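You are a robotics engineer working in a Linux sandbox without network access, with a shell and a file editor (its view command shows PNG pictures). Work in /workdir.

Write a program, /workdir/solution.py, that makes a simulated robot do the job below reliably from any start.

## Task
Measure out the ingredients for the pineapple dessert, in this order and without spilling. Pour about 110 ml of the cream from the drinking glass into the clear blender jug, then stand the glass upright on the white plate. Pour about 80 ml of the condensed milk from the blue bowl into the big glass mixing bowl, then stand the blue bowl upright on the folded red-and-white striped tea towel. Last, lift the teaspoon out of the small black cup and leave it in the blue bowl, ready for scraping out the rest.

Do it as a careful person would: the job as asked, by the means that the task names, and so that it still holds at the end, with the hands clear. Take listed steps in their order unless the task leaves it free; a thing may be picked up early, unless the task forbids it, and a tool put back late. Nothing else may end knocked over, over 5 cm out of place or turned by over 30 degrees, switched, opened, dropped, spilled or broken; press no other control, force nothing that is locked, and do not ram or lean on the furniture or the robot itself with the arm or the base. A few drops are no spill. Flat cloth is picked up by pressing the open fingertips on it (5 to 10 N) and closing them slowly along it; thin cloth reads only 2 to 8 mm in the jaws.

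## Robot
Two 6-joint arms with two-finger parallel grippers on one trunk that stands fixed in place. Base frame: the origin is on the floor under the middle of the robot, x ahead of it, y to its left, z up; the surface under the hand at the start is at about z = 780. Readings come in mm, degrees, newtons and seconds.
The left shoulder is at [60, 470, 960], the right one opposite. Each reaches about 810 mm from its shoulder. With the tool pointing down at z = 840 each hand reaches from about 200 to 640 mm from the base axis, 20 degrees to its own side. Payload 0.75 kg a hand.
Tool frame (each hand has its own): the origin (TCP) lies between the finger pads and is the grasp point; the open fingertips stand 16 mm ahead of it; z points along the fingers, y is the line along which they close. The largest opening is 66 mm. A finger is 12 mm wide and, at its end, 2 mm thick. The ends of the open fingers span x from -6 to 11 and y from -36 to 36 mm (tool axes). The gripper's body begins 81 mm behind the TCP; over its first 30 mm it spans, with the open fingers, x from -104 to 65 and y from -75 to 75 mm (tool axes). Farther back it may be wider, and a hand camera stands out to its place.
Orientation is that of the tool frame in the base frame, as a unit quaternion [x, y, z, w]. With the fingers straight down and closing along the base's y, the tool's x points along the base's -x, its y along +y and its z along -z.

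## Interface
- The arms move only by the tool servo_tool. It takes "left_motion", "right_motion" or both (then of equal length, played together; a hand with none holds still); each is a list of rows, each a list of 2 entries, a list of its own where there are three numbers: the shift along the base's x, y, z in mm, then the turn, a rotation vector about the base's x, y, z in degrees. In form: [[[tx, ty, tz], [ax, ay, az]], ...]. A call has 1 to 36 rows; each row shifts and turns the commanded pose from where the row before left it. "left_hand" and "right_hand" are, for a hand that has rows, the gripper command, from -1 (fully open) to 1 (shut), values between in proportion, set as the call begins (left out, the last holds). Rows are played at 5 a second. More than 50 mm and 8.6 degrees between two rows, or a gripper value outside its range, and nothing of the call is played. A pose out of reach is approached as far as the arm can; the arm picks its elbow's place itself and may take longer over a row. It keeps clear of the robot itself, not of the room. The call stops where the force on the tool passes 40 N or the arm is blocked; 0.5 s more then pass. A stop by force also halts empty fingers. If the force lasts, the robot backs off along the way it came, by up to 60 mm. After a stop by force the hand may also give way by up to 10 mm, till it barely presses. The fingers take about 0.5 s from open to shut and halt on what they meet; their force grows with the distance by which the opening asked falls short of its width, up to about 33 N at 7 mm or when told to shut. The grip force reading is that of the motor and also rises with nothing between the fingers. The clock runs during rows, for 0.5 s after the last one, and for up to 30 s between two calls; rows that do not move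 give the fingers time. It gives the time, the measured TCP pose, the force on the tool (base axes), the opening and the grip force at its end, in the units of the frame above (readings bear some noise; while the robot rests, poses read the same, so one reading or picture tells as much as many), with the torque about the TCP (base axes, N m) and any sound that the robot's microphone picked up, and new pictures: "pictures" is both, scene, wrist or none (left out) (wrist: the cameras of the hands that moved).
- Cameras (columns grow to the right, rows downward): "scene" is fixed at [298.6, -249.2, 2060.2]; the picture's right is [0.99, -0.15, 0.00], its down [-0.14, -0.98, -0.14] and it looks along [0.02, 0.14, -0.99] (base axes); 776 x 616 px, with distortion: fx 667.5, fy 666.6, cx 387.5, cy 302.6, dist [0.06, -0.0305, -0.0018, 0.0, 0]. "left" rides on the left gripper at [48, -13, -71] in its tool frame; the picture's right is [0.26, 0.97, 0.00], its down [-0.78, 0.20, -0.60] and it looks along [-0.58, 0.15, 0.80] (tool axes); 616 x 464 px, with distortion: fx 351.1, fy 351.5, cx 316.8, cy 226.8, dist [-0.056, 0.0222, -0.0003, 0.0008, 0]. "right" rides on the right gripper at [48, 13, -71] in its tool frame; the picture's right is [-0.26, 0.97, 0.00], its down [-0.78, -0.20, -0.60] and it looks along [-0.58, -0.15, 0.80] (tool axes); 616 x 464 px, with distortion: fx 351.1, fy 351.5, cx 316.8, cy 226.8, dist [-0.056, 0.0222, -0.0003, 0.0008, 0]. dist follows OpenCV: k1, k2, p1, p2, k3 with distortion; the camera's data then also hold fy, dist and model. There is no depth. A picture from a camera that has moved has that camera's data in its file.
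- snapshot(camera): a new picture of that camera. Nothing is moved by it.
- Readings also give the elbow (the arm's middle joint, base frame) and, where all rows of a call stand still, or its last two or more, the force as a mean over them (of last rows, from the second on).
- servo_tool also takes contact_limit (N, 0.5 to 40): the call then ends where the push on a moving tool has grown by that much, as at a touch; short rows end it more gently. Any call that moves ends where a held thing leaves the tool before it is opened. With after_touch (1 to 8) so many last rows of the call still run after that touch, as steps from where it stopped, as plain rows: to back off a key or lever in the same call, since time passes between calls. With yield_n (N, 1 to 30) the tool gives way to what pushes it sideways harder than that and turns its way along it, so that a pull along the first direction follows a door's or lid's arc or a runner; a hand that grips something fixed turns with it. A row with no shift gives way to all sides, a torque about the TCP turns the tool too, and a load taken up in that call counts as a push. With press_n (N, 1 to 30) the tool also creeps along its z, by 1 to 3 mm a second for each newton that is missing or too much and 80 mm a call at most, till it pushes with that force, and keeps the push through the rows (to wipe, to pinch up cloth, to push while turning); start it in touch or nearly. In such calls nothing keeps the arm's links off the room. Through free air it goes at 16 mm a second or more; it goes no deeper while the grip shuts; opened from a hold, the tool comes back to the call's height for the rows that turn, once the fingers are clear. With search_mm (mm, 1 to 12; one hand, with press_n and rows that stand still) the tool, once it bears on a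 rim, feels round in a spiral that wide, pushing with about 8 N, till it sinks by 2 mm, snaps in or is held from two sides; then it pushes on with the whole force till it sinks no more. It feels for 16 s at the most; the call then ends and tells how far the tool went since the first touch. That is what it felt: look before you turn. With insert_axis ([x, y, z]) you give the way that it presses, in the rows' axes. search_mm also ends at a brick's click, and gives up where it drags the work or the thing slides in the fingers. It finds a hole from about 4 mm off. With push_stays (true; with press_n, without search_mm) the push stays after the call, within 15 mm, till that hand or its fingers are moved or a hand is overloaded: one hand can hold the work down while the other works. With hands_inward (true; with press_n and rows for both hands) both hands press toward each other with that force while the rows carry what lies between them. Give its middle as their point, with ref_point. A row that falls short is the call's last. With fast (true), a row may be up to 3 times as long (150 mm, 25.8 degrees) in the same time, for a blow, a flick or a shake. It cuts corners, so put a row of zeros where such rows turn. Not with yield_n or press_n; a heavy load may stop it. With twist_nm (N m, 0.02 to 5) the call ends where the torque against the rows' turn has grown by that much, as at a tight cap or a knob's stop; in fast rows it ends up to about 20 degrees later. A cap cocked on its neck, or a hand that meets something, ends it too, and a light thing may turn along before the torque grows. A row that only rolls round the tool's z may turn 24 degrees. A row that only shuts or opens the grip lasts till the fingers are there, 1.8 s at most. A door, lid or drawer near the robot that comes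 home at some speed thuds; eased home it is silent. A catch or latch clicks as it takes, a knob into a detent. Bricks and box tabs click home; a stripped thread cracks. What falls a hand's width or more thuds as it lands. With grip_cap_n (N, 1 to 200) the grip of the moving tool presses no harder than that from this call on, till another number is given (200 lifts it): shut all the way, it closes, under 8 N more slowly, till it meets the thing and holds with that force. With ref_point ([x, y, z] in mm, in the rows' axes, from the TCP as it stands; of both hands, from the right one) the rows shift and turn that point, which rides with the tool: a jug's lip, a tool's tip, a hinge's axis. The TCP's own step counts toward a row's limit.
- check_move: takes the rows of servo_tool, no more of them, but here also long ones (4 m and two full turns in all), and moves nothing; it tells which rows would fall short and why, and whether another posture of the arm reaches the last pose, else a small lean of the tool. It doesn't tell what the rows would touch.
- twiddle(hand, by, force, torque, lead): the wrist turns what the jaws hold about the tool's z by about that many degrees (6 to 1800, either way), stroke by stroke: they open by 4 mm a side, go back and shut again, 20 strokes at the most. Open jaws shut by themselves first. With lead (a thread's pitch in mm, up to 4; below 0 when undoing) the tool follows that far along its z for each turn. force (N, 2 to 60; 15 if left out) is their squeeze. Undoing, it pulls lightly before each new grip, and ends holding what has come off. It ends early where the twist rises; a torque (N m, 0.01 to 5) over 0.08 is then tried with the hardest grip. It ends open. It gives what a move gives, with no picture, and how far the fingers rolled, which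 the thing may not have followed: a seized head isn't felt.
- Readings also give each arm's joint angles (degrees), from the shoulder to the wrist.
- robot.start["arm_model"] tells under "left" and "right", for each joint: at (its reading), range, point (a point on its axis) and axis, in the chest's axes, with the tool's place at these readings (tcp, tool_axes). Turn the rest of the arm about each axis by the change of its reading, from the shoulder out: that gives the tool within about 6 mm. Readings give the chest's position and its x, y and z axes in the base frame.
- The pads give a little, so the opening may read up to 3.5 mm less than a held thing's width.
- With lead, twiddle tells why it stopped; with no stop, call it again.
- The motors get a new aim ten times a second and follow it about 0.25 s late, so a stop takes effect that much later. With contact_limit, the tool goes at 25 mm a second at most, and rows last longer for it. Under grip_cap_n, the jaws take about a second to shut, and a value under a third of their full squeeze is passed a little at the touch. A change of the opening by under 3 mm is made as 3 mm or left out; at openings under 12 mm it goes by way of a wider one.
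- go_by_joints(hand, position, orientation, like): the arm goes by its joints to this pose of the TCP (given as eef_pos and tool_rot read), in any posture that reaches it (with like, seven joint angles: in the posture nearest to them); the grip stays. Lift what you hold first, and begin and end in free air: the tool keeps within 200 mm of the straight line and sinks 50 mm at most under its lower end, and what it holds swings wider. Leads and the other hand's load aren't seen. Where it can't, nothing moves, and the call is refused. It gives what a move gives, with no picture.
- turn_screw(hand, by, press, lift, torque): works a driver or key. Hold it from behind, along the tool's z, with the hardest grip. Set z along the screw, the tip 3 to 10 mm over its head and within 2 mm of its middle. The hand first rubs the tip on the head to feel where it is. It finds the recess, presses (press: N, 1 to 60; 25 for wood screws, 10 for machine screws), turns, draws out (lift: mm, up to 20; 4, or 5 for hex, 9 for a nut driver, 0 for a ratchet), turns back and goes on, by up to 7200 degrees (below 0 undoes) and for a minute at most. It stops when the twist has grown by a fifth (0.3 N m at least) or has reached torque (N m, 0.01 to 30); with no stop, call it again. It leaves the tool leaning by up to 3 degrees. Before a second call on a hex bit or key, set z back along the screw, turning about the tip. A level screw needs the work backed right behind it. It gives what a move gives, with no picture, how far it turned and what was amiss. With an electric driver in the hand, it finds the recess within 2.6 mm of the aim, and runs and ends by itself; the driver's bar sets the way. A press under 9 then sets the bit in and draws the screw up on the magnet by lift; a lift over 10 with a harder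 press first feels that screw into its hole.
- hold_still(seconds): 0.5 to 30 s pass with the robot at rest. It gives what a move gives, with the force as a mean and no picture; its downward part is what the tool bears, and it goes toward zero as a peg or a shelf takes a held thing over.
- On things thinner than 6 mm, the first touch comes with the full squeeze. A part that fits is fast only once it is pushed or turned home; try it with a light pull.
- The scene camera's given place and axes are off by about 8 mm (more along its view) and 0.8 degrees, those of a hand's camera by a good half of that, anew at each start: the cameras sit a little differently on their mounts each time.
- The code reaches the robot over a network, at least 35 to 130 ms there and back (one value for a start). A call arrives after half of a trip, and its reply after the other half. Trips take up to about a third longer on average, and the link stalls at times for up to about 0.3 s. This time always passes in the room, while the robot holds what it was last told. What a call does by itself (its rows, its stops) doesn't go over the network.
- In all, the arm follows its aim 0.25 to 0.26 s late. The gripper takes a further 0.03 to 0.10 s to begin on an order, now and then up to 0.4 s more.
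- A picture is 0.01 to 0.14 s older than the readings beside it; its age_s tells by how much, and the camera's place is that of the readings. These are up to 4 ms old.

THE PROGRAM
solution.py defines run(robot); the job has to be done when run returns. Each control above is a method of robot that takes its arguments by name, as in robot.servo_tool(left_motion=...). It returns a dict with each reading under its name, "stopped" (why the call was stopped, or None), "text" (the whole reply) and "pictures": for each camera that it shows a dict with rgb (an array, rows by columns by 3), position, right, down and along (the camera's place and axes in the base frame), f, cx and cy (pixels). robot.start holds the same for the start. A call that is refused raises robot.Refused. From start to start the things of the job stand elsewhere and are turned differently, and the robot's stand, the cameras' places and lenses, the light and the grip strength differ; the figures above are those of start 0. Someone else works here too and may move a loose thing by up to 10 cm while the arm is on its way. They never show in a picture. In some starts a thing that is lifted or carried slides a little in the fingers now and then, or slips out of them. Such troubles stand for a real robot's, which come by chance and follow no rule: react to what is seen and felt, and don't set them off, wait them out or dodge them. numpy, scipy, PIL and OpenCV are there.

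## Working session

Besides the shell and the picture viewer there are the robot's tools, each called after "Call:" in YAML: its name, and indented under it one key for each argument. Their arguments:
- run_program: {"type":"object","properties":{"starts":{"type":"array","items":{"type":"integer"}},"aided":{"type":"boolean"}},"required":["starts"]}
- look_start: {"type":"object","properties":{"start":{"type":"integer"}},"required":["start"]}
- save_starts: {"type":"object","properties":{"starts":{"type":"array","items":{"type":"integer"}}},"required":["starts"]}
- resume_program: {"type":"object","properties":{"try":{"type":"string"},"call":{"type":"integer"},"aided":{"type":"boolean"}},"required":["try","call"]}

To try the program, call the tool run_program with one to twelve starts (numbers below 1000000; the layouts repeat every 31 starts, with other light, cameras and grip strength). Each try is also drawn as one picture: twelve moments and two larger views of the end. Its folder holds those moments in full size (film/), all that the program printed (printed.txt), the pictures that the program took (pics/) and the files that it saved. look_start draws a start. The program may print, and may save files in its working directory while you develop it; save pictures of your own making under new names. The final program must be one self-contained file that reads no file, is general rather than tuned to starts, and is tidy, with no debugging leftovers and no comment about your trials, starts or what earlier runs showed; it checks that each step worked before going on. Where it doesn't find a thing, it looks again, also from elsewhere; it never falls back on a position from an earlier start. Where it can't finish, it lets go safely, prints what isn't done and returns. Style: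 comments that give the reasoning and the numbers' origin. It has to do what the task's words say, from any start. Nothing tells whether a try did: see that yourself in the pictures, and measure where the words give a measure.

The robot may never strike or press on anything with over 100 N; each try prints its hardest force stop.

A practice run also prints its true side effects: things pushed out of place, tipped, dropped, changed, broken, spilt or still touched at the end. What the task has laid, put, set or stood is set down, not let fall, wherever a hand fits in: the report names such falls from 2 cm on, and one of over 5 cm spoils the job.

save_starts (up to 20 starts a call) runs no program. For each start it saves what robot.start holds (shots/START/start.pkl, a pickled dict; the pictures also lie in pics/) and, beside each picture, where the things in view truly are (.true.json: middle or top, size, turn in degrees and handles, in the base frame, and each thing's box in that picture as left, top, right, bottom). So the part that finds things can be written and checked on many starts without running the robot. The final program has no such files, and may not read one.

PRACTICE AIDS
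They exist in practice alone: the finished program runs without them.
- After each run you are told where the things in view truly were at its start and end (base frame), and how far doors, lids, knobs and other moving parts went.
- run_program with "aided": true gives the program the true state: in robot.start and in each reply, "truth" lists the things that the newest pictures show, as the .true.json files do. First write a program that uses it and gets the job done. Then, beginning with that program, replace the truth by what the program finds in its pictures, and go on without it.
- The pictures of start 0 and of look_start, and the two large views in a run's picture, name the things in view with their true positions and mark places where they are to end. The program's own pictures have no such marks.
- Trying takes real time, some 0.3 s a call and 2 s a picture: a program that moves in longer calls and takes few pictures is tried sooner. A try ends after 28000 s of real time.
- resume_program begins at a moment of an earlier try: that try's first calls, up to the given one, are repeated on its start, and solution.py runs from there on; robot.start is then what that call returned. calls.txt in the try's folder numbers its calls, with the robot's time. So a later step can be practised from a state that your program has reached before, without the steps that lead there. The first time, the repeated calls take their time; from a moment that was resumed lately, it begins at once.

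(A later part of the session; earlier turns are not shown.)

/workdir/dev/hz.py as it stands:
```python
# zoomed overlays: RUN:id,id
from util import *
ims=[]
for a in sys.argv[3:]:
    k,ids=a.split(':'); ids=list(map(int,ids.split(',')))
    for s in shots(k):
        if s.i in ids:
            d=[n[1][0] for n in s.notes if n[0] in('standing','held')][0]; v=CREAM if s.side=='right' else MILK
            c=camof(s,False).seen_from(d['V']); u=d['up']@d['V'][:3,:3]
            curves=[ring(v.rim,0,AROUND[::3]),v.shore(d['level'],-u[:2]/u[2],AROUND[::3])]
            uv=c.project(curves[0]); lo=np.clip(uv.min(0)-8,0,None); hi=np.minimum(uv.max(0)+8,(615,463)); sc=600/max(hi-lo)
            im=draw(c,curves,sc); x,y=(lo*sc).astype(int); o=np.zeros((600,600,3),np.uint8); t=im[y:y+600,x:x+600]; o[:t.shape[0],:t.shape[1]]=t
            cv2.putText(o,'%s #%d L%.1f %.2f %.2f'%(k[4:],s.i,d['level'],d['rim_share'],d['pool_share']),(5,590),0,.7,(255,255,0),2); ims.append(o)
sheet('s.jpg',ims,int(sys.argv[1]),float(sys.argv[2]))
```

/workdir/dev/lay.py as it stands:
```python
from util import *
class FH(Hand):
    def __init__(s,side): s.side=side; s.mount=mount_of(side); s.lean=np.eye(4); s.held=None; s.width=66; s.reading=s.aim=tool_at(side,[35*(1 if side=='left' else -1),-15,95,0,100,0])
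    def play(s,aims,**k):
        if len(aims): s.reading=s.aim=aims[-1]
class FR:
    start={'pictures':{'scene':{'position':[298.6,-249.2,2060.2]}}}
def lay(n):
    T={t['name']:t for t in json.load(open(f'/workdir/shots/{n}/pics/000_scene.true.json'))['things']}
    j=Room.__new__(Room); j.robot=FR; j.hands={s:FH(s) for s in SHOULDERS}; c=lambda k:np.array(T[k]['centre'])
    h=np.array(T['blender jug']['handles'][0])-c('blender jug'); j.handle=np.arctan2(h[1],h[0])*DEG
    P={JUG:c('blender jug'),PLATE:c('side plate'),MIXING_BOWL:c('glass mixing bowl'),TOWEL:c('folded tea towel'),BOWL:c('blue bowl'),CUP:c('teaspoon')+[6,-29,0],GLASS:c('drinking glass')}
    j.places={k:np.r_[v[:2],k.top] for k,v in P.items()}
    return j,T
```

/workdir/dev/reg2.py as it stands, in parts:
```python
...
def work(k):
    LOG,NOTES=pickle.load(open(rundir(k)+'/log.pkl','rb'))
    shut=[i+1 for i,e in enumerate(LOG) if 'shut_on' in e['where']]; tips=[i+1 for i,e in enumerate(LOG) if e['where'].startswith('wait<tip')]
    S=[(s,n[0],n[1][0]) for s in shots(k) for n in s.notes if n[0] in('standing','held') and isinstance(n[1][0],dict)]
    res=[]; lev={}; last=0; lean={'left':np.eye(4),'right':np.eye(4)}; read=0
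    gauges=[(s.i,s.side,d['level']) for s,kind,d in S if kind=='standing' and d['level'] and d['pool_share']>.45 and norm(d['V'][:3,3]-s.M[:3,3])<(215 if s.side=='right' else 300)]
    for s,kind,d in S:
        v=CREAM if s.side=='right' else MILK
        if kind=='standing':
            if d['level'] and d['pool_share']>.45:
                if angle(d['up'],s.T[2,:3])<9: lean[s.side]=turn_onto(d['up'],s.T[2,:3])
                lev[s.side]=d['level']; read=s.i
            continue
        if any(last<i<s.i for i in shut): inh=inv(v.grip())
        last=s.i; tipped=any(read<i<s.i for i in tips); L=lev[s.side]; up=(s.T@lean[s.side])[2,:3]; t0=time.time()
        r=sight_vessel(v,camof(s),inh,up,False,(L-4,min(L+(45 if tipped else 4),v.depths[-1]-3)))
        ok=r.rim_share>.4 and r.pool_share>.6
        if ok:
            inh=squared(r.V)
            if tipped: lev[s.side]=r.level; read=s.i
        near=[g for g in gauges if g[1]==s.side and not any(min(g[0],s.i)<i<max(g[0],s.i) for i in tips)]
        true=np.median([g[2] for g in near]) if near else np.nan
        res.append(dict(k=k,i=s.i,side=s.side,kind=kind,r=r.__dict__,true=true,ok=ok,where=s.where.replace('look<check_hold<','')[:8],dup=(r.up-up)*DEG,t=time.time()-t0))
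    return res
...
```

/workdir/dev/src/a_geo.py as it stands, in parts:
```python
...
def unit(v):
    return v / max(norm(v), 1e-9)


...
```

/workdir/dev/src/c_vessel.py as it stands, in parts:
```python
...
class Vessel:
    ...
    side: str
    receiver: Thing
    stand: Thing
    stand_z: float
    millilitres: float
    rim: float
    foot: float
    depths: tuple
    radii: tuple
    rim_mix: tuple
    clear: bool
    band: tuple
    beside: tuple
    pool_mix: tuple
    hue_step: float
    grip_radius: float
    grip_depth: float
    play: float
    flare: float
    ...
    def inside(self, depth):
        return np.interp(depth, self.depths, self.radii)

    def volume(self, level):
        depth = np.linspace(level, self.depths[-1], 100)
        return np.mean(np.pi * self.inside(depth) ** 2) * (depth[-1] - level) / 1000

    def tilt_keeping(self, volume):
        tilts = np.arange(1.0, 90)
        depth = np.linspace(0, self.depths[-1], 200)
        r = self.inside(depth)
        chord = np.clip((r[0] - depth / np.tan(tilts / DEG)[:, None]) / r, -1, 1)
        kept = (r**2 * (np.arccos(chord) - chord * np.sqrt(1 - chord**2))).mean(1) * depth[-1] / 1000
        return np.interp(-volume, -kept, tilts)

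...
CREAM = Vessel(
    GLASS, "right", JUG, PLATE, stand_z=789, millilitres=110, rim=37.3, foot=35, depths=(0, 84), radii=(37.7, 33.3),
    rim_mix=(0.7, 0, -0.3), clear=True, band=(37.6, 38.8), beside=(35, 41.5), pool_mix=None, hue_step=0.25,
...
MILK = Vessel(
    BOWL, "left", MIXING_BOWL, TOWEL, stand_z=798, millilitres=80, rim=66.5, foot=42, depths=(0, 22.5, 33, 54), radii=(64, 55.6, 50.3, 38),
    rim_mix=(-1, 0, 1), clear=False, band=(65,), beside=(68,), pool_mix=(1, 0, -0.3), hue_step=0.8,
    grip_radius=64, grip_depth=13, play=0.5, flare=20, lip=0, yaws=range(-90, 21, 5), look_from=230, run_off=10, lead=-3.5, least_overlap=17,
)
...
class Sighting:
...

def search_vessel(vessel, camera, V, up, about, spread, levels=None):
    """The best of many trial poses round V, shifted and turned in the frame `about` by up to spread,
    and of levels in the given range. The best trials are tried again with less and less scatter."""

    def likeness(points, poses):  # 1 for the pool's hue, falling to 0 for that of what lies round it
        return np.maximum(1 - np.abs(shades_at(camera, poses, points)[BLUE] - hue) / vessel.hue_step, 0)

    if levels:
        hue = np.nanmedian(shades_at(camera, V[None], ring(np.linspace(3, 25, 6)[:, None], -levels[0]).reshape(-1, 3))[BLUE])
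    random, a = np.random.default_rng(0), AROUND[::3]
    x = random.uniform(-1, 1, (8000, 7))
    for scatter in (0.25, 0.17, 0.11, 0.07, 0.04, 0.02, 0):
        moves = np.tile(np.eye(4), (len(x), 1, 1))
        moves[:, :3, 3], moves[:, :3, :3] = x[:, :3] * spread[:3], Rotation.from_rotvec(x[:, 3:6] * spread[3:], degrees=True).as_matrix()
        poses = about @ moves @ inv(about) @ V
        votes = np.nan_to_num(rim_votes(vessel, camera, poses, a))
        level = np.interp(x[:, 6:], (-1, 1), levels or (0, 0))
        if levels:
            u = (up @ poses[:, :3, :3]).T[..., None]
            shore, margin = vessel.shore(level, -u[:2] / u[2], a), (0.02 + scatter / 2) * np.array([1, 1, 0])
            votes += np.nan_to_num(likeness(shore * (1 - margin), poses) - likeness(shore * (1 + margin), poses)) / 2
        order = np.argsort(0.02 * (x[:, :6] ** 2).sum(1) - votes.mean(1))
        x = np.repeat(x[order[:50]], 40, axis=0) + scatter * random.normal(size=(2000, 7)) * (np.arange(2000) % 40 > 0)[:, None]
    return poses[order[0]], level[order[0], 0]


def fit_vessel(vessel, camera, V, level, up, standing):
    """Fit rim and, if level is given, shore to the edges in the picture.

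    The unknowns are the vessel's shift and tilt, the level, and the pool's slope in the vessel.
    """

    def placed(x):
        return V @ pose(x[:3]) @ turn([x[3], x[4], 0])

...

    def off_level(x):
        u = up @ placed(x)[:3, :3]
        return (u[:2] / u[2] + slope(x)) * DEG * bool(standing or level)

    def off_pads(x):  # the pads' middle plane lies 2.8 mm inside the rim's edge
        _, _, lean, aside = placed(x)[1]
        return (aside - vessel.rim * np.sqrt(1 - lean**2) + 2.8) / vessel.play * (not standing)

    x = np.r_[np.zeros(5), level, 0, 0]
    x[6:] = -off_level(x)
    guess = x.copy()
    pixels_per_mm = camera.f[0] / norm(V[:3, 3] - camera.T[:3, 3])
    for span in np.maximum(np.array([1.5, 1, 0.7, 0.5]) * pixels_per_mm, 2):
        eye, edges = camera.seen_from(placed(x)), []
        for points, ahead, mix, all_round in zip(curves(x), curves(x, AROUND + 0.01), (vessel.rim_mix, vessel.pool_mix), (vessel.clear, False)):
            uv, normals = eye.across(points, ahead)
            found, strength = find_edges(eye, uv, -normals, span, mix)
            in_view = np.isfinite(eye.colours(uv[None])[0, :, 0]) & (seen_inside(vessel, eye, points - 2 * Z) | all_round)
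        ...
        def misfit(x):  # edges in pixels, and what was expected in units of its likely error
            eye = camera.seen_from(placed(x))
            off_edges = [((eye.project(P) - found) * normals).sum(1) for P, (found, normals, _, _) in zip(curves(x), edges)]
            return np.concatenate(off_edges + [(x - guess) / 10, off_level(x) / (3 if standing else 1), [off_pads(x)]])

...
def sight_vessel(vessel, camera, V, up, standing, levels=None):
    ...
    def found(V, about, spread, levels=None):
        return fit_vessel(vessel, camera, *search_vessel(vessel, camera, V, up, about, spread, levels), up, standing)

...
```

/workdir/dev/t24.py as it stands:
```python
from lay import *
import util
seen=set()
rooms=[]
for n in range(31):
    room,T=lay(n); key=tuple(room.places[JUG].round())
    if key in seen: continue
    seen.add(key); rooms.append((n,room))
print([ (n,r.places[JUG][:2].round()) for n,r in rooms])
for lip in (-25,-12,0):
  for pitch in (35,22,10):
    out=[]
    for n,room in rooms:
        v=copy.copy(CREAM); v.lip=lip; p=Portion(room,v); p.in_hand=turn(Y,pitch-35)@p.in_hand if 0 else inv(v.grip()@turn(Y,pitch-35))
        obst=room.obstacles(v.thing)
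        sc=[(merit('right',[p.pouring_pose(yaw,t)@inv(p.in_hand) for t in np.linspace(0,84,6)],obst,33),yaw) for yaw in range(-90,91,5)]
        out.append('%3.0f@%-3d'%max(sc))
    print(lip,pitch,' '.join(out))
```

View /workdir/dev/s.jpg

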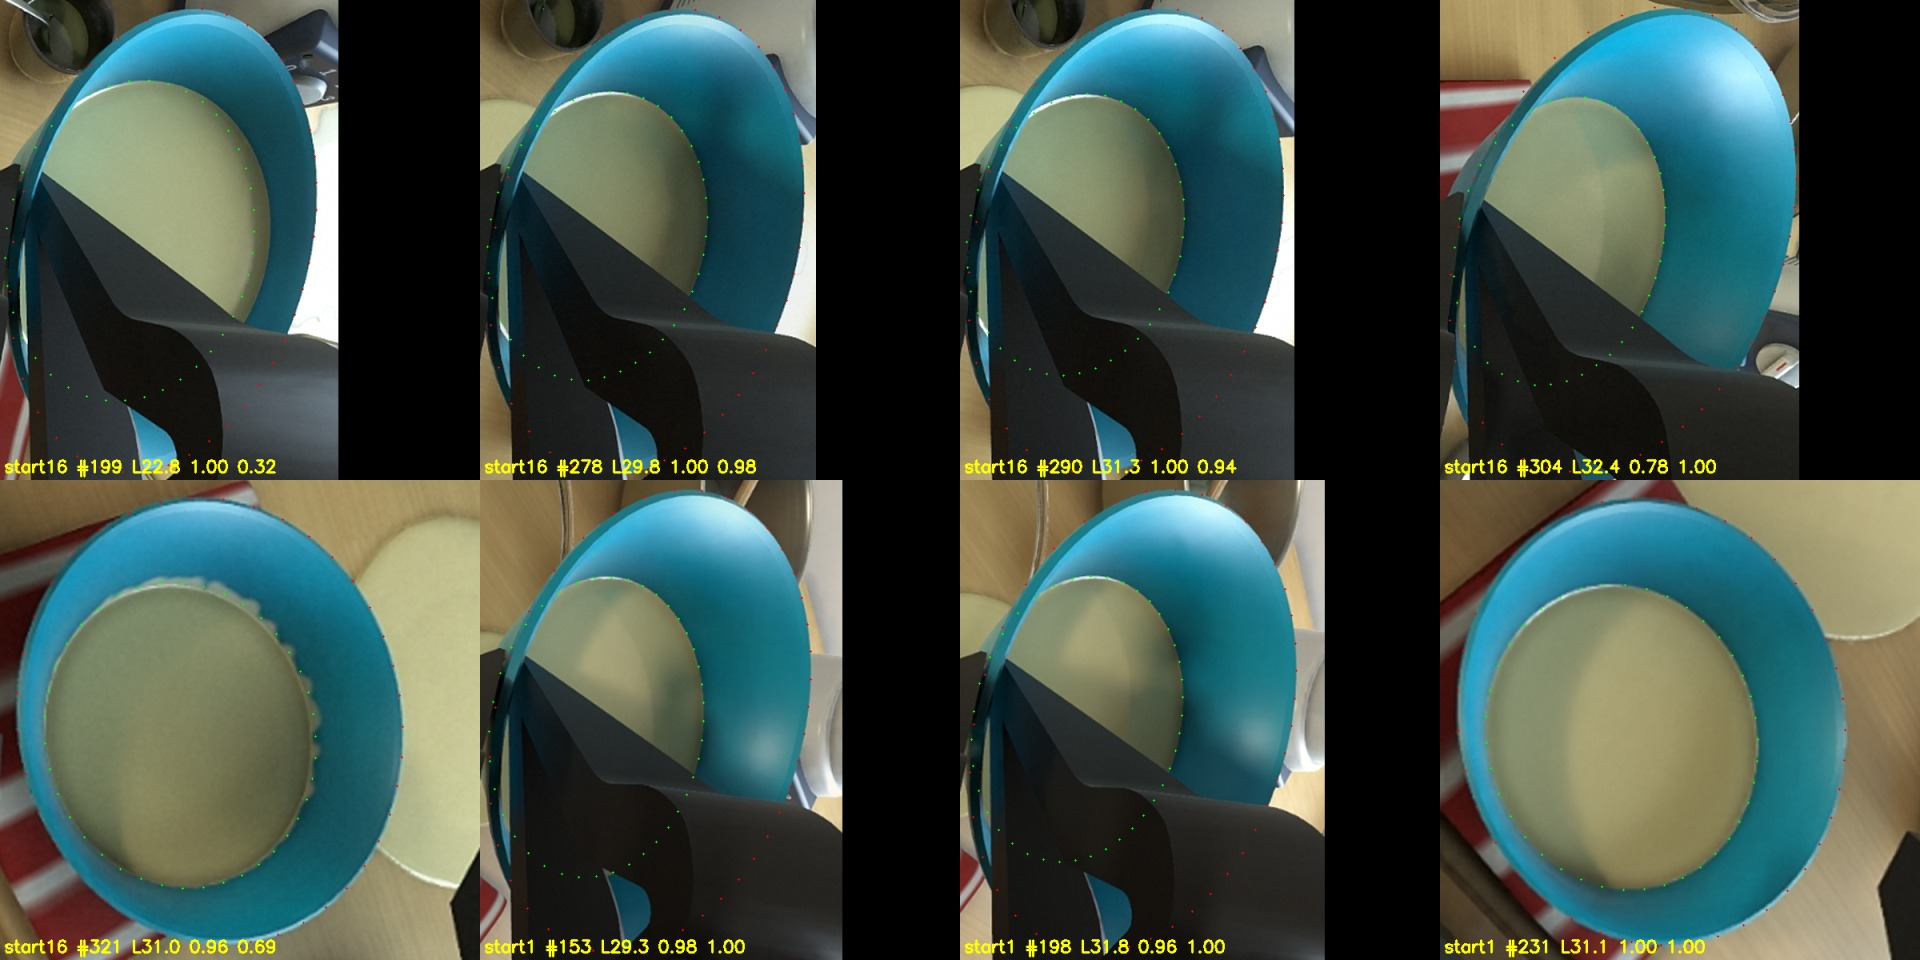

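```bash
cd /workdir/dev; python3 hz.py 4 .8 019_start1:45,48,51,67 019_start12:55,69,75,79 019_start16:48,63,66,71
```

```text
(no output)
```

View /workdir/dev/s.jpg

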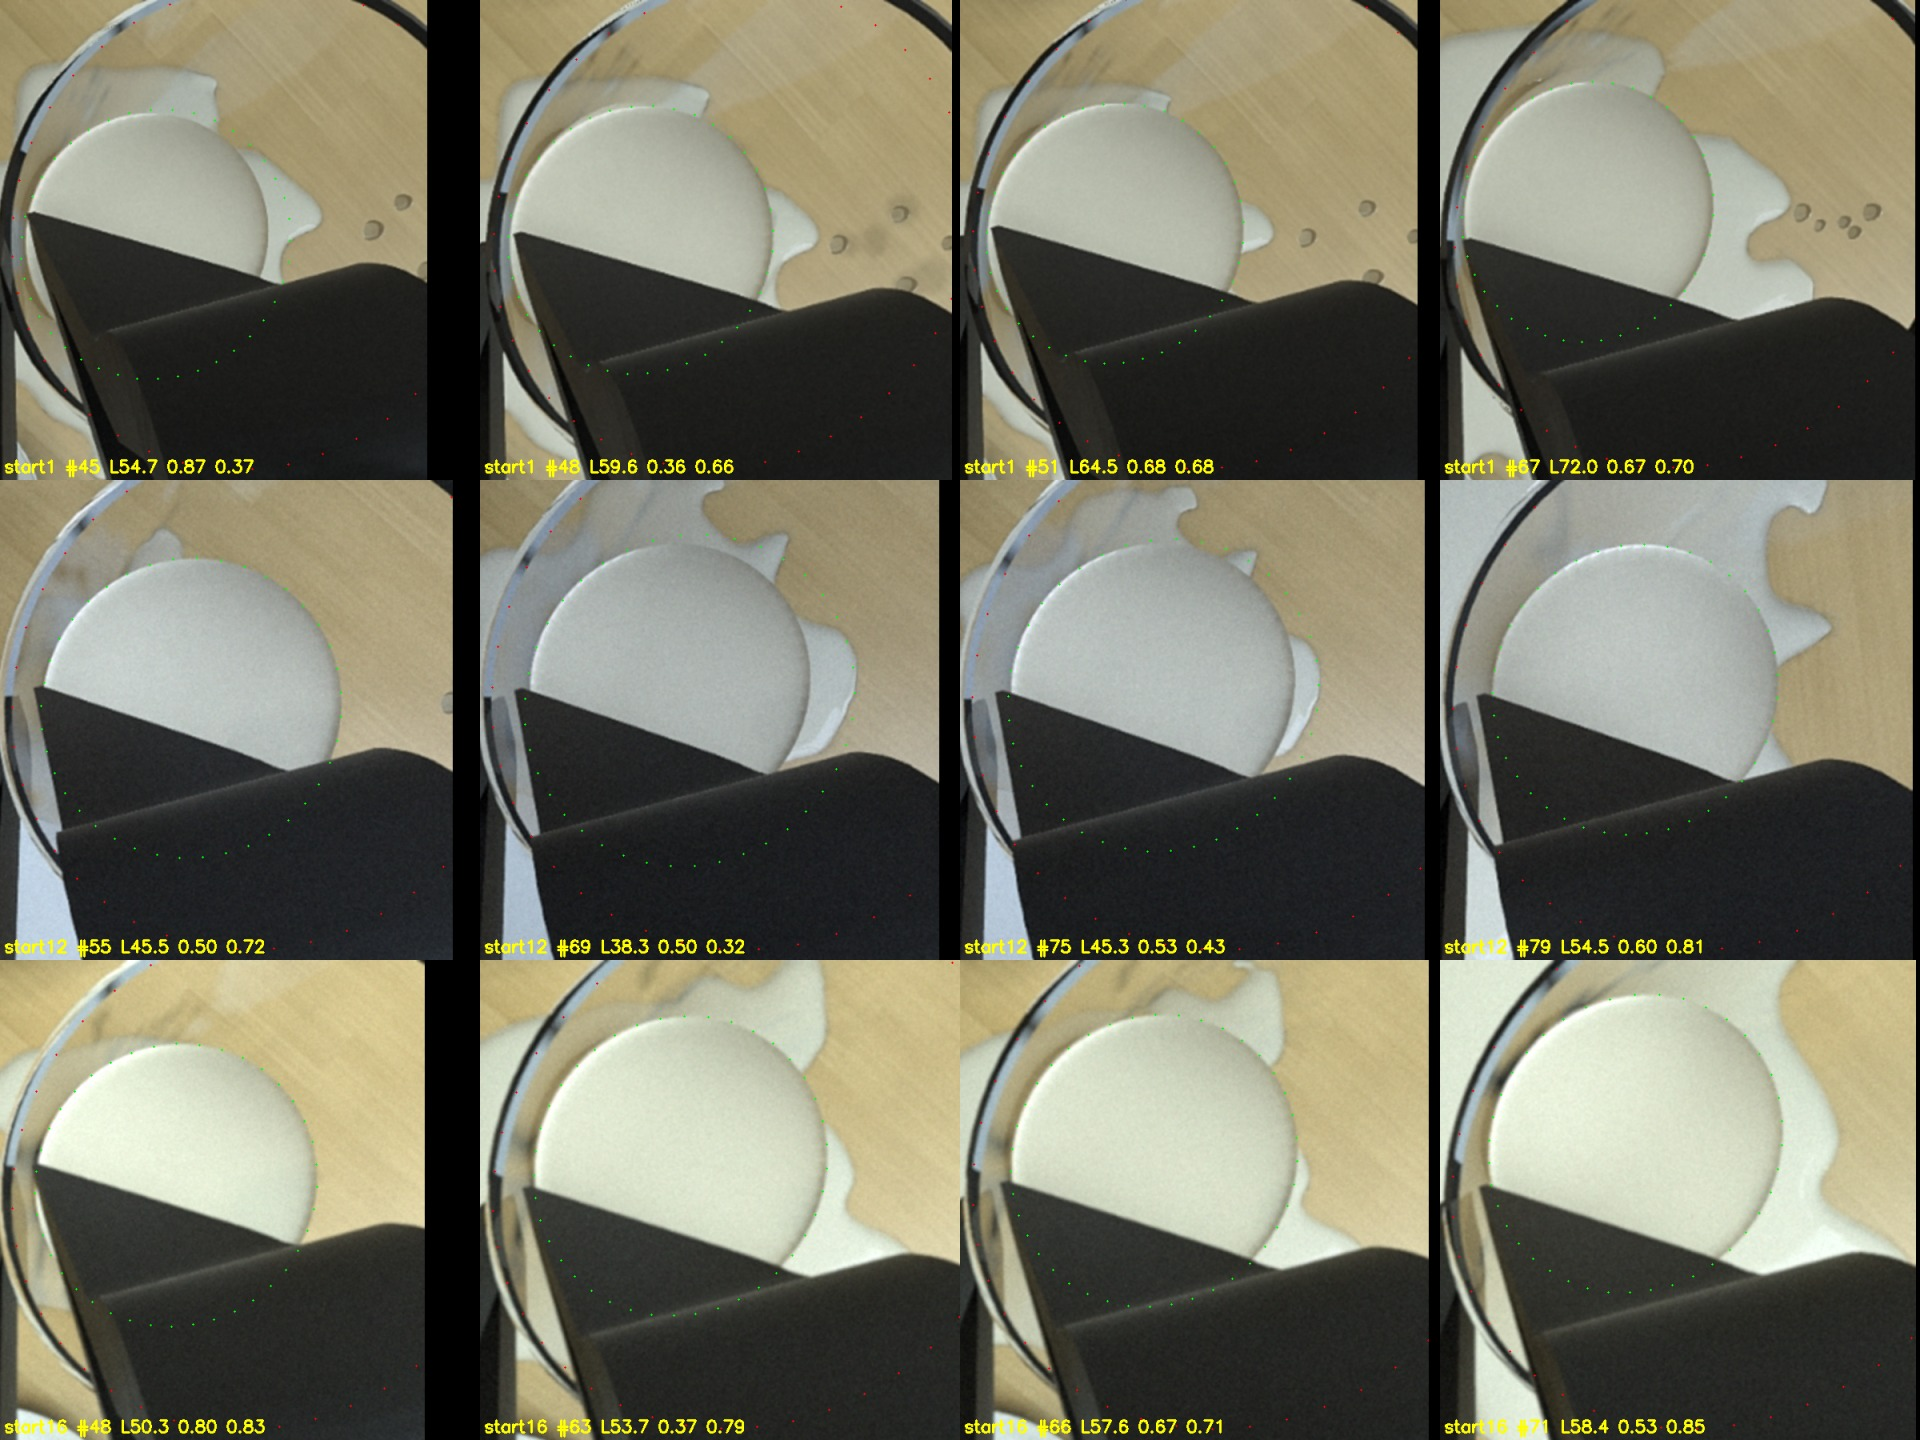

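```bash
cd /workdir/dev; export OMP_NUM_THREADS=1; sed -i 's/for lip in (-25,-12,0)/for lip in (-12,0,8)/; s/for pitch in (35,22,10)/for pitch in (35,28,20,12)/; s/np.linspace(0,84,6)/np.linspace(0,80,6)/' t24.py; python3 t24.py | cut -c1-250; python3 reg2.py 018_start1 018_start3 018_start7 018_start12 018_start16 018_start0 019_start1 019_start12 019_start16 > r0.txt; grep -E "SUM|XX" r0.txt
```

```text
[(0, array([ 479., -186.])), (1, array([430., -60.])), (3, array([ 430., -110.])), (4, array([ 410., -106.])), (5, array([ 418., -145.])), (13, array([323., -98.])), (16, array([ 387., -109.])), (17, array([ 400., -118.])), (18, array([396., -89.])),
-12 35  44@-25  38@-15  43@-15  43@-10  44@-15  44@-5   44@-10  44@-10  44@-10  44@-10  44@-10  43@-10  43@-10  43@-15
-12 28  42@-25  31@-15  40@-15  39@-10  40@-15  41@-5   41@-10  38@-10  41@-10  41@-10  41@-10  40@-10  39@-10  36@-15
-12 20  33@-25  11@-20  32@-15  33@-15  31@-20  33@-5   31@-10  34@-15  32@-10  31@-10  31@-10  31@-15  33@-15  25@-20
-12 12  22@-30 -29@-15  15@-25  21@-20  26@-20  23@-10  27@-15  24@-15  20@-15  26@-15  25@-15  19@-20  21@-20  -6@-25
0 35  25@-35  17@-25  23@-25  25@-20  29@-25  33@-10  29@-20  28@-20  25@-20  31@-15  33@-15  24@-20  24@-20  20@-25
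0 28  20@-35   9@-25  17@-25  19@-20  24@-25  29@-10  24@-20  23@-20  19@-20  27@-15  29@-15  18@-20  18@-25  13@-25
0 20  12@-35 -55@90    9@-30  14@-25  18@-25  24@-10  17@-20  16@-20  11@-20  21@-15  24@-15  12@-25  12@-25   4@-30
0 12   2@-40 -29@-35  -2@-30   3@-25  11@-30  15@-15   9@-25   9@-25   2@-25  17@-20  16@-20   2@-25   1@-25 -43@90 
8 35  10@-40  -0@-30   8@-30   9@-25  14@-30  19@-15  13@-25  13@-25   9@-25  17@-20  19@-20   9@-25  10@-30   4@-30
8 28   4@-40  -3@-35   1@-30   5@-30   9@-30  15@-15   9@-25   7@-25   3@-25  13@-20  15@-20   5@-30   4@-30  -1@-35
8 20  -1@-45 -11@-40 -43@90   -3@-30   3@-35  10@-15   2@-30   2@-30  -2@-30   8@-25  10@-20  -3@-30  -3@-35  -1@-40
8 12  -0@-50 -29@-35  -0@-45  -2@-40  -3@-35   5@-20 -39@90  -36@90    0@-35   1@-25   5@-25  -1@-40  -0@-40 -29@-40
18_3 25 r pick 3 36 4 p 39 s 3 L 37.5 e -0.8 sh 0.93 0.29 XX
18_3 93 r pick 3 36 -7 p 32 s 2 L 40.4 e -9.9 sh 0.98 0.51 XX
18_3 211 l pour 0 60 15 p 28 s 18 L 31.5 e 0.5 sh 0.33 1.00 XX
18_3 214 l pour 1 60 15 p 28 s 18 L 31.5 e 0.5 sh 0.33 1.00 XX
18_3 217 l pour 1 60 14 p 28 s 18 L 31.7 e 0.7 sh 0.33 1.00 XX
18_3 221 l set_ -0 60 18 p 25 s 18 L 31.3 e 0.4 sh 0.40 1.00 XX
18_16 49 r pour 4 37 -6 p 23 s 2 L 30.1 e -3.2 sh 0.73 0.48 XX
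18_16 67 r pour 4 37 -5 p 21 s 3 L 41.4 e -5.7 sh 0.70 0.57 XX
18_16 84 r set_ 5 36 -3 p 17 s 3 L 44.4 e -2.8 sh 0.60 0.58 XX
18_16 90 r set_ 5 36 -3 p 18 s 3 L 44.2 e -3.0 sh 0.67 0.58 XX
18_16 96 r set_ 5 36 -3 p 18 s 3 L 43.8 e -3.4 sh 0.60 0.59 XX
18_0 54 r pour 6 36 -9 p 24 s 7 L 47.0 e -8.7 sh 0.63 0.55 XX
18_0 57 r pour 4 35 -6 p 21 s 4 L 50.8 e -4.9 sh 0.40 0.78 XX
18_0 191 r pour 7 34 -15 p 25 s -2 L 57.6 e nan sh 0.87 0.57 XX
18_0 205 r pour 7 34 -15 p 24 s -2 L 62.1 e nan sh 0.83 0.59 XX
18_0 221 r pour 6 34 -12 p 22 s -0 L 66.4 e -0.4 sh 0.57 0.60 XX
18_0 236 r set_ 8 37 -15 p 21 s 3 L 69.7 e 2.9 sh 0.37 0.81 XX
18_0 411 r set_ 2 34 -9 p 26 s 1 L 62.4 e -4.4 sh 0.30 0.70 XX
19_1 32 r pour 4 36 -4 p 27 s 4 L 42.8 e 0.5 sh 0.83 0.56 XX
19_1 45 r pour 5 37 -6 p 29 s 6 L 54.6 e nan sh 0.87 0.37 XX
19_1 48 r pour 3 35 4 p 24 s 4 L 59.8 e nan sh 0.33 0.68 XX
19_12 69 r pour 7 37 -5 p 28 s 2 L 38.3 e -18.2 sh 0.53 0.32 XX
19_12 72 r pour 6 37 -4 p 27 s 2 L 40.9 e -15.6 sh 0.50 0.35 XX
19_12 75 r pour 6 37 -4 p 25 s 2 L 45.3 e -11.2 sh 0.57 0.43 XX
19_16 63 r pour 4 34 -0 p 18 s -3 L 53.7 e -7.8 sh 0.40 0.79 XX
19_16 124 r pick 7 35 -12 p 39 s 3 L 52.7 e -8.7 sh 0.71 0.29 XX
19_16 199 l pour -5 59 13 p 34 s 22 L 22.6 e -0.1 sh 1.00 0.29 XX
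19_16 202 l pour -5 59 14 p 34 s 21 L 23.3 e 0.6 sh 1.00 0.21 XX
19_16 206 l pour -5 59 14 p 34 s 21 L 23.3 e 0.6 sh 1.00 0.23 XX
SUM right 118 rejected 22 level error mean -0.80 sd 1.42 max 5.9 time 0.46
SUM left 54 rejected 7 level error mean 0.27 sd 0.54 max 1.6 time 0.34
```

```bash
cd /workdir/dev; sed -i 's/d=\[n\[1\]\[0\] for n in s.notes if n\[0\] in(.standing.,.held.)\]\[0\];/d=([e["r"] for e in R if e["k"]==k and e["i"]==s.i]+[n[1][0] for n in s.notes if n[0] in("standing","held")])[0];/; s/^ims=\[\]$/ims=[]; R=pickle.load(open("reg.pkl","rb"))/' hz.py; python3 hz.py 4 .8 018_start3:25,93,211 018_start16:49,67,84 018_start0:54,57,191,236,411 019_start16:124
```

```text
(no output)
```

View /workdir/dev/s.jpg

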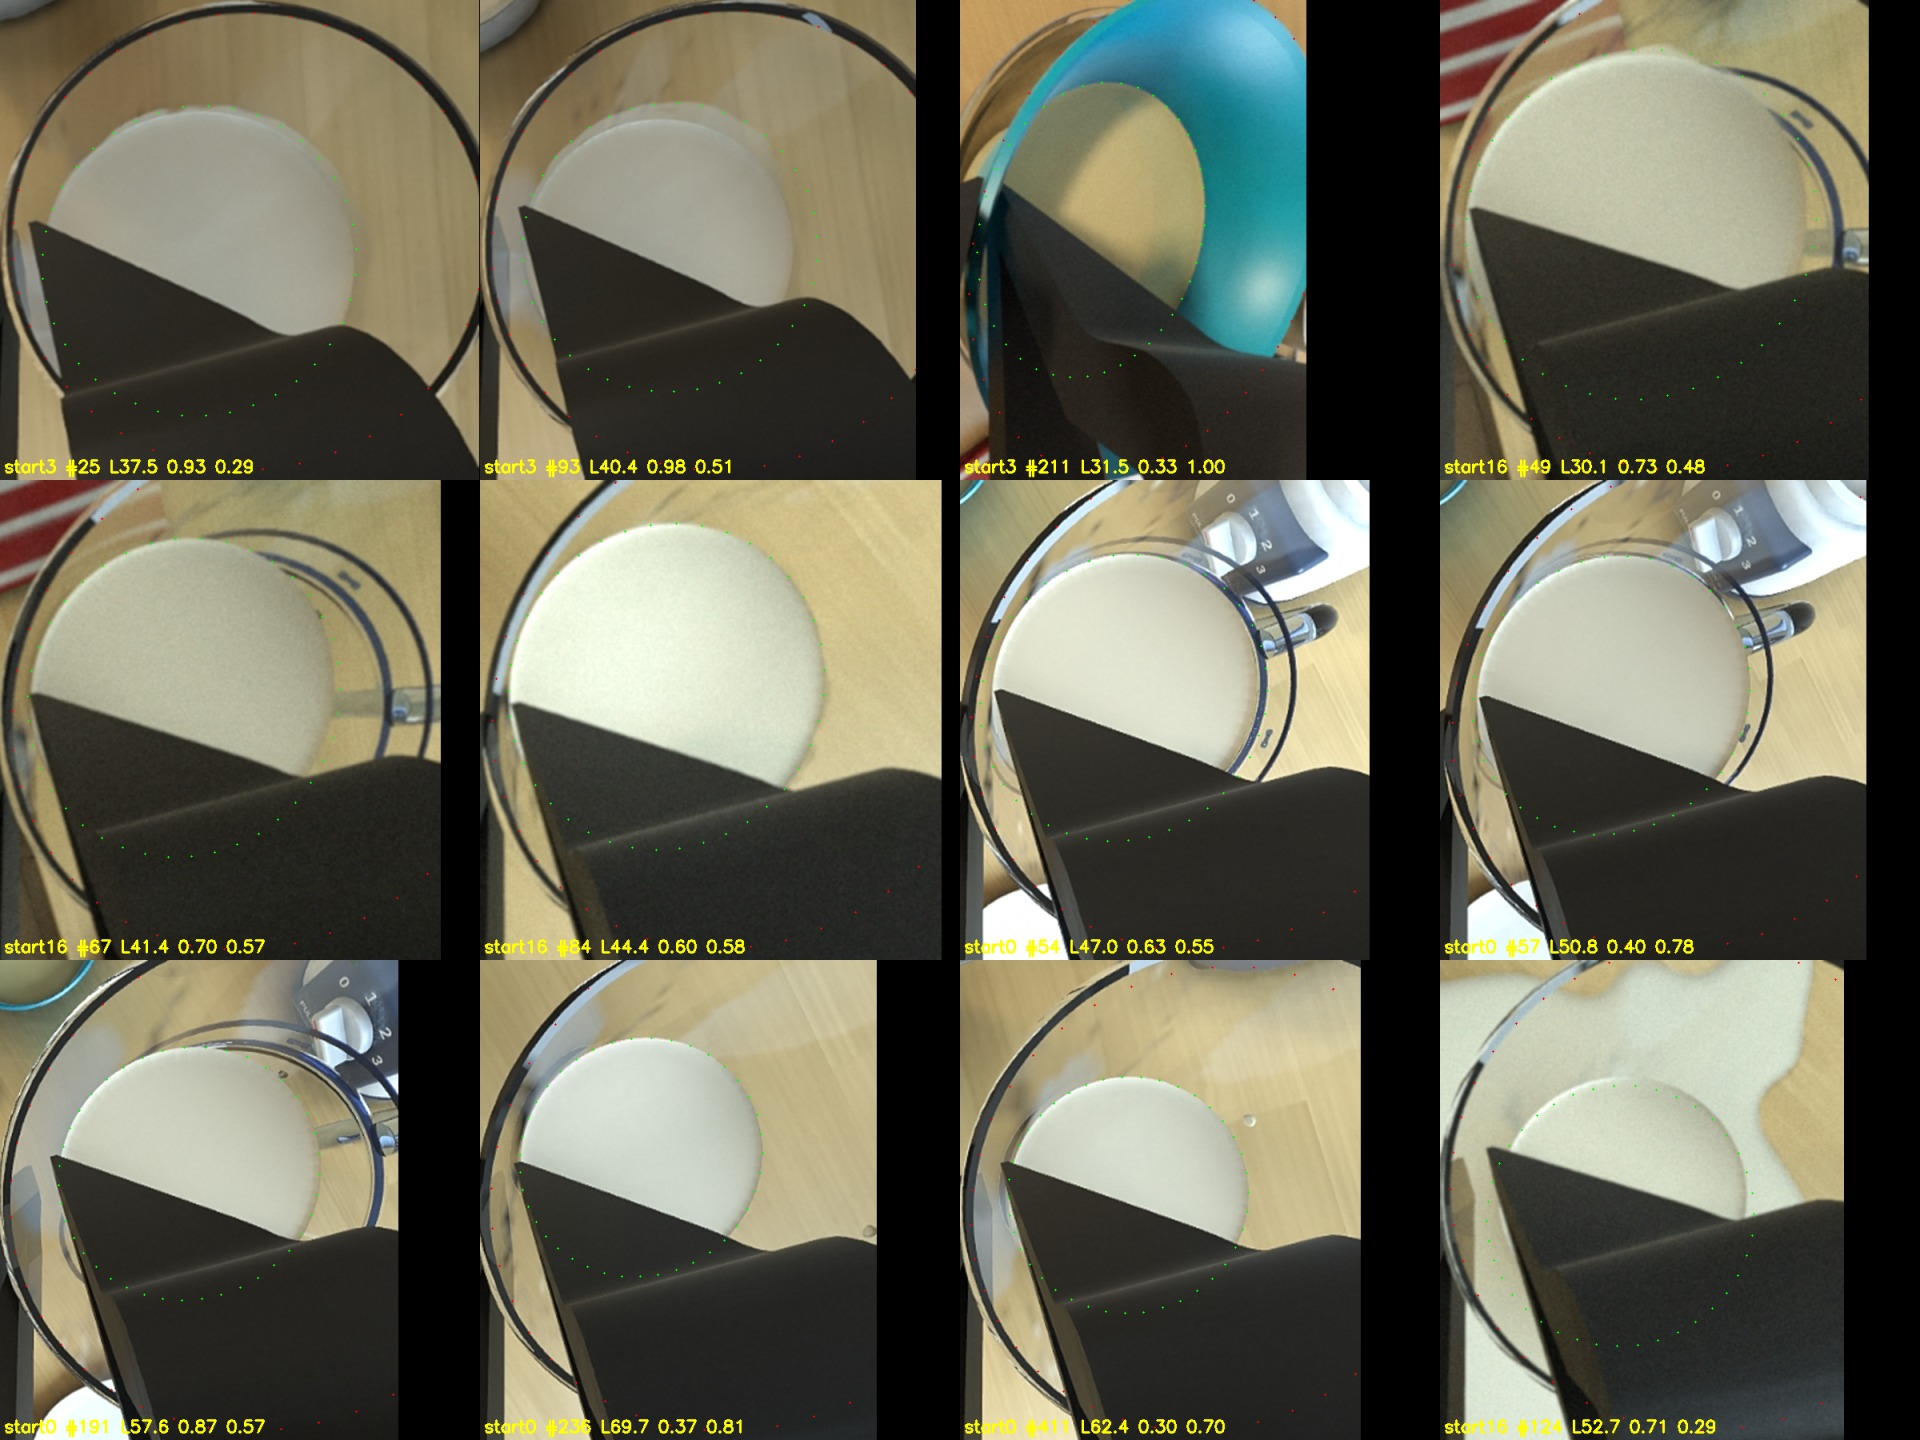

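```bash
cd /workdir/dev; export OMP_NUM_THREADS=1; python3 - <<'E'
def sub(p,*pairs):
    s=open(p).read()
    for a,b in pairs:
        assert s.count(a)==1,(p,a,s.count(a))
        s=s.replace(a,b)
    open(p,'w').write(s)
sub('src/c_vessel.py',
("depths=(0, 22.5, 33, 54), radii=(64, 55.6, 50.3, 38),","depths=(0, 22.3, 33, 54), radii=(64, 55.4, 51, 40), gauge=1.07,"),
("radii=(37.7, 33.3),","radii=(37.7, 33.3), gauge=1.0,"),
("    radii: tuple\n","    radii: tuple\n    gauge: float\n"),
("return np.mean(np.pi * self.inside(depth) ** 2) * (depth[-1] - level) / 1000","return self.gauge * np.mean(np.pi * self.inside(depth) ** 2) * (depth[-1] - level) / 1000"),
("return np.interp(-volume, -kept, tilts)","return np.interp(-volume, -self.gauge * kept, tilts)"),
("x = random.uniform(-1, 1, (8000, 7))","x = random.uniform(-1, 1, (8000, 9))"),
("level = np.interp(x[:, 6:], (-1, 1), levels or (0, 0))","level = np.interp(x[:, 8:], (-1, 1), levels or (0, 0))\n        ups = up + x[:, 6:8] @ V[:3, :2].T * doubt / DEG"),
("u = (up @ poses[:, :3, :3]).T[..., None]","u = (ups[:, None] @ poses[:, :3, :3]).transpose(2, 0, 1)"),
("(x[:, :6] ** 2).sum(1)","(x[:, :8] ** 2).sum(1)"),
("size=(2000, 7)","size=(2000, 9)"),
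("return poses[order[0]], level[order[0], 0]","return poses[order[0]], level[order[0], 0], unit(ups[order[0]])"),
("about, spread, levels=None):\n    \"\"\"The best","about, spread, levels=None, doubt=0):\n    \"\"\"The best"),
("def fit_vessel(vessel, camera, V, level, up, standing):","def fit_vessel(vessel, camera, V, level, start, up, standing):"),
("""    def off_level(x):
        u = up @ placed(x)[:3, :3]""","""    def off_level(x, up=up):
        u = up @ placed(x)[:3, :3]"""),
("x[6:] = -off_level(x)","x[6:] = -off_level(x, start)"),
("off_level(x) / (3 if standing else 1)","off_level(x) / (3 if standing else SD)"),
("search_vessel(vessel, camera, V, up, about, spread, levels), up, standing)","search_vessel(vessel, camera, V, up, about, spread, levels, 0 if standing else DOUBT), up, standing)"),
)
open('src/c_vessel.py','a').write("import os\nSD=float(os.environ.get('SD',1)); DOUBT=float(os.environ.get('DOUBT',4))\n")
s=open('reg2.py').read()
s=s.replace("    res=[]; lev={}","    for s,kind,d in S:\n        if s.side=='left' and d['level'] and int(k[:3])<23: d['level']=22.3+(d['level']-22.65)*9.5/8.4\n    res=[]; lev={}").replace("ok=r.rim_share>.4 and r.pool_share>.6","ok=r.rim_seen and r.pool_seen")
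open('reg2.py','w').write(s)
E
RUNS="018_start1 018_start3 018_start7 018_start12 018_start16 018_start0 019_start1 019_start12 019_start16"
for c in "1 0" "1 4" "2 4" "3 5"; do set -- $c; echo SD $1 DOUBT $2; SD=$1 DOUBT=$2 python3 reg2.py $RUNS > r_$1_$2.txt; grep SUM r_$1_$2.txt; done
python3 - <<'E'
from util import *
print('keep tilt',MILK.tilt_keeping(MILK.volume(22.3)-80), 'dry',MILK.tilt_keeping(MILK.volume(22.3)),MILK.volume(22.3))
for name,data in dict(s7=[(25.5,25.2),(29.7,28.0)],s1=[(25.7,24.6),(31.2,28),(34.2,32)],s12=[(25.6,26.6),(29.1,29.1),(30.9,30.2),(32,31.9)],s3=[(25.5,25.5),(29.7,28)],c1=[(29.1,29.3),(31.3,30.1),(33.9,30.9),(34.8,31.1)],c12=[(29.1,26.8),(32.5,29.5),(34.4,31.3)],c16=[(29.2,29.8),(29.7,31.3)]).items():
    o=[]
    for t,L in data:
        L=22.3+(L-22.65)*9.5/8.4; o.append('%.1f: %.0f ml lead %.1f'%(t,MILK.volume(22.3)-MILK.volume(L),MILK.tilt_keeping(MILK.volume(L))-t))
    print(name,o)
E
```

```text
SD 1 DOUBT 0
SUM right 118 rejected 14 level error mean -0.91 sd 1.64 max 8.5 time 0.48
SUM left 54 rejected 7 level error mean 0.38 sd 0.43 max 1.7 time 0.36
SD 1 DOUBT 4
SUM right 118 rejected 12 level error mean -0.98 sd 1.85 max 8.4 time 0.49
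SUM left 54 rejected 4 level error mean 0.24 sd 0.61 max 1.7 time 0.37
SD 2 DOUBT 4
SUM right 118 rejected 12 level error mean -0.95 sd 1.70 max 8.9 time 0.45
SUM left 54 rejected 4 level error mean 0.29 sd 0.41 max 1.5 time 0.35
SD 3 DOUBT 5
SUM right 118 rejected 11 level error mean -1.07 sd 1.68 max 9.6 time 0.46
SUM left 54 rejected 4 level error mean 0.35 sd 0.43 max 1.4 time 0.35
keep tilt 27.796543135340027 dry 20.399819760789477 248.71097056292544
s7 ['25.5: 29 ml lead -2.5', '29.7: 60 ml lead -3.8']
s1 ['25.7: 22 ml lead -3.3', '31.2: 60 ml lead -5.3', '34.2: 101 ml lead -4.3']
s12 ['25.6: 45 ml lead -1.2', '29.1: 71 ml lead -2.1', '30.9: 83 ml lead -2.8', '32.0: 100 ml lead -2.2']
s3 ['25.5: 32 ml lead -2.2', '29.7: 60 ml lead -3.8']
c1 ['29.1: 73 ml lead -1.9', '31.3: 82 ml lead -3.3', '33.9: 90 ml lead -5.1', '34.8: 92 ml lead -5.8']
c12 ['29.1: 47 ml lead -4.5', '32.5: 75 ml lead -5.1', '34.4: 94 ml lead -5.2']
c16 ['29.2: 79 ml lead -1.5', '29.7: 94 ml lead -0.5']
```

```bash
cd /workdir/dev; export OMP_NUM_THREADS=1; sed -i '/^import os$/d; /^SD=float/d; s/else SD)/else 2)/; s/0 if standing else DOUBT/0 if standing else 4/; s/lead=-3.5/lead=-3/' src/c_vessel.py; awk '$3=="r" && $4=="pour"' r_2_4.txt | awk '{print $1,$2,"z",$7,"p",$9,"s",$11,"L",$13,"e",$15,$17,$18,$19}' | column -c 200
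```

```text
bash: column: command not found
```

```bash
cd /workdir/dev; awk '$3=="r" && $4=="pour"' r_2_4.txt | awk '{print $1,$2,"z",$7,"p",$9,"s",$11,"L",$13,"e",$15,$17,$18,$19}' | paste - - 
```

```text
18_1 35 z -4 p 31 s 4 L 42.3 e -0.0 0.81 0.93 	18_1 50 z -4 p 31 s 4 L 60.8 e nan 0.84 0.80 
18_1 65 z -2 p 29 s 4 L 72.1 e -1.1 0.74 0.66 	18_3 35 z 4 p 39 s 4 L 38.4 e 0.1 0.74 0.98 
18_3 48 z 8 p 40 s 5 L 51.1 e 0.8 0.62 0.96 	18_3 100 z -6 p 30 s 3 L 51.2 e 1.0 0.85 0.92 
18_3 114 z -6 p 30 s 2 L 65.8 e 0.6 0.92 0.95 	18_7 59 z -2 p 19 s 4 L 42.8 e 0.1 0.69 0.98 
18_7 74 z -0 p 17 s 4 L 62.6 e nan 0.57 0.91 	18_7 92 z 0 p 17 s 4 L 74.1 e -1.3 0.56 0.98 
18_7 96 z 0 p 17 s 4 L 74.0 e -1.4 0.51 0.98 	18_7 99 z 0 p 17 s 4 L 74.2 e -1.2 0.54 0.94 
18_12 52 z -6 p 30 s 3 L 29.6 e -0.4 0.91 0.85 	18_12 64 z -5 p 27 s 3 L 45.8 e nan 0.77 0.73 
18_12 67 z -5 p 26 s 3 L 45.7 e nan 0.70 0.93 	18_12 83 z -4 p 22 s 3 L 50.1 e nan 0.60 0.73 
18_12 87 z -4 p 22 s 3 L 50.1 e nan 0.60 0.73 	18_12 99 z -5 p 21 s -0 L 60.5 e -0.9 0.53 0.69 
18_12 103 z -5 p 21 s -0 L 60.1 e -1.3 0.57 0.64 	18_16 49 z -6 p 23 s 3 L 31.9 e -1.4 0.74 0.56 
18_16 52 z -6 p 23 s 3 L 32.0 e -1.3 0.77 0.65 	18_16 55 z -6 p 23 s 3 L 31.8 e -1.5 0.77 0.66 
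18_16 67 z -5 p 21 s 3 L 41.7 e -5.4 0.67 0.54 XX	18_16 70 z -6 p 20 s 2 L 45.1 e -2.0 0.63 0.68 
18_16 73 z -5 p 21 s 3 L 41.4 e -5.8 0.67 0.66 	18_0 35 z -13 p 21 s 8 L 38.3 e 1.0 0.30 0.88 XX
18_0 38 z -13 p 21 s 8 L 37.4 e 0.0 0.33 0.84 XX	18_0 51 z -9 p 20 s 5 L 53.3 e -2.4 0.57 0.70 
18_0 54 z -8 p 22 s 7 L 46.7 e -8.9 0.58 0.70 	18_0 57 z -7 p 22 s 5 L 49.8 e -5.9 0.47 0.75 
18_0 179 z -15 p 26 s -1 L 57.1 e 1.4 0.87 0.68 	18_0 191 z -15 p 25 s -2 L 57.6 e nan 0.87 0.64 
18_0 205 z -15 p 24 s -2 L 62.0 e nan 0.80 0.62 	18_0 208 z -15 p 24 s -1 L 61.5 e nan 0.73 0.74 
18_0 221 z -12 p 22 s -0 L 66.0 e -0.8 0.57 0.57 	18_0 224 z -12 p 22 s 0 L 66.1 e -0.7 0.60 0.74 
18_0 227 z -12 p 22 s 1 L 66.2 e -0.6 0.63 0.65 	19_1 32 z -4 p 27 s 4 L 42.5 e 0.1 0.76 0.61 
19_1 45 z -6 p 29 s 6 L 54.2 e nan 0.82 0.39 XX	19_1 48 z -1 p 24 s 4 L 64.2 e nan 0.68 0.67 
19_1 51 z -1 p 24 s 4 L 64.6 e nan 0.71 0.67 	19_1 67 z 2 p 18 s 4 L 72.1 e -2.6 0.67 0.71 
19_12 43 z -5 p 31 s 3 L 29.4 e -0.7 0.94 0.72 	19_12 55 z -4 p 25 s 4 L 45.7 e nan 0.57 0.74 
19_12 69 z -4 p 28 s 2 L 38.3 e -18.2 0.47 0.33 XX	19_12 72 z -4 p 26 s 1 L 41.1 e -15.4 0.50 0.38 XX
19_12 75 z -5 p 24 s 2 L 45.7 e -10.7 0.53 0.41 XX	19_16 35 z -8 p 28 s 2 L 32.9 e -0.3 0.88 0.88 
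19_16 48 z -7 p 25 s 2 L 50.3 e nan 0.80 0.85 	19_16 63 z -0 p 20 s -3 L 44.7 e -16.8 0.40 0.36 XX
19_16 66 z -4 p 19 s -1 L 57.7 e -3.8 0.63 0.76 	
```

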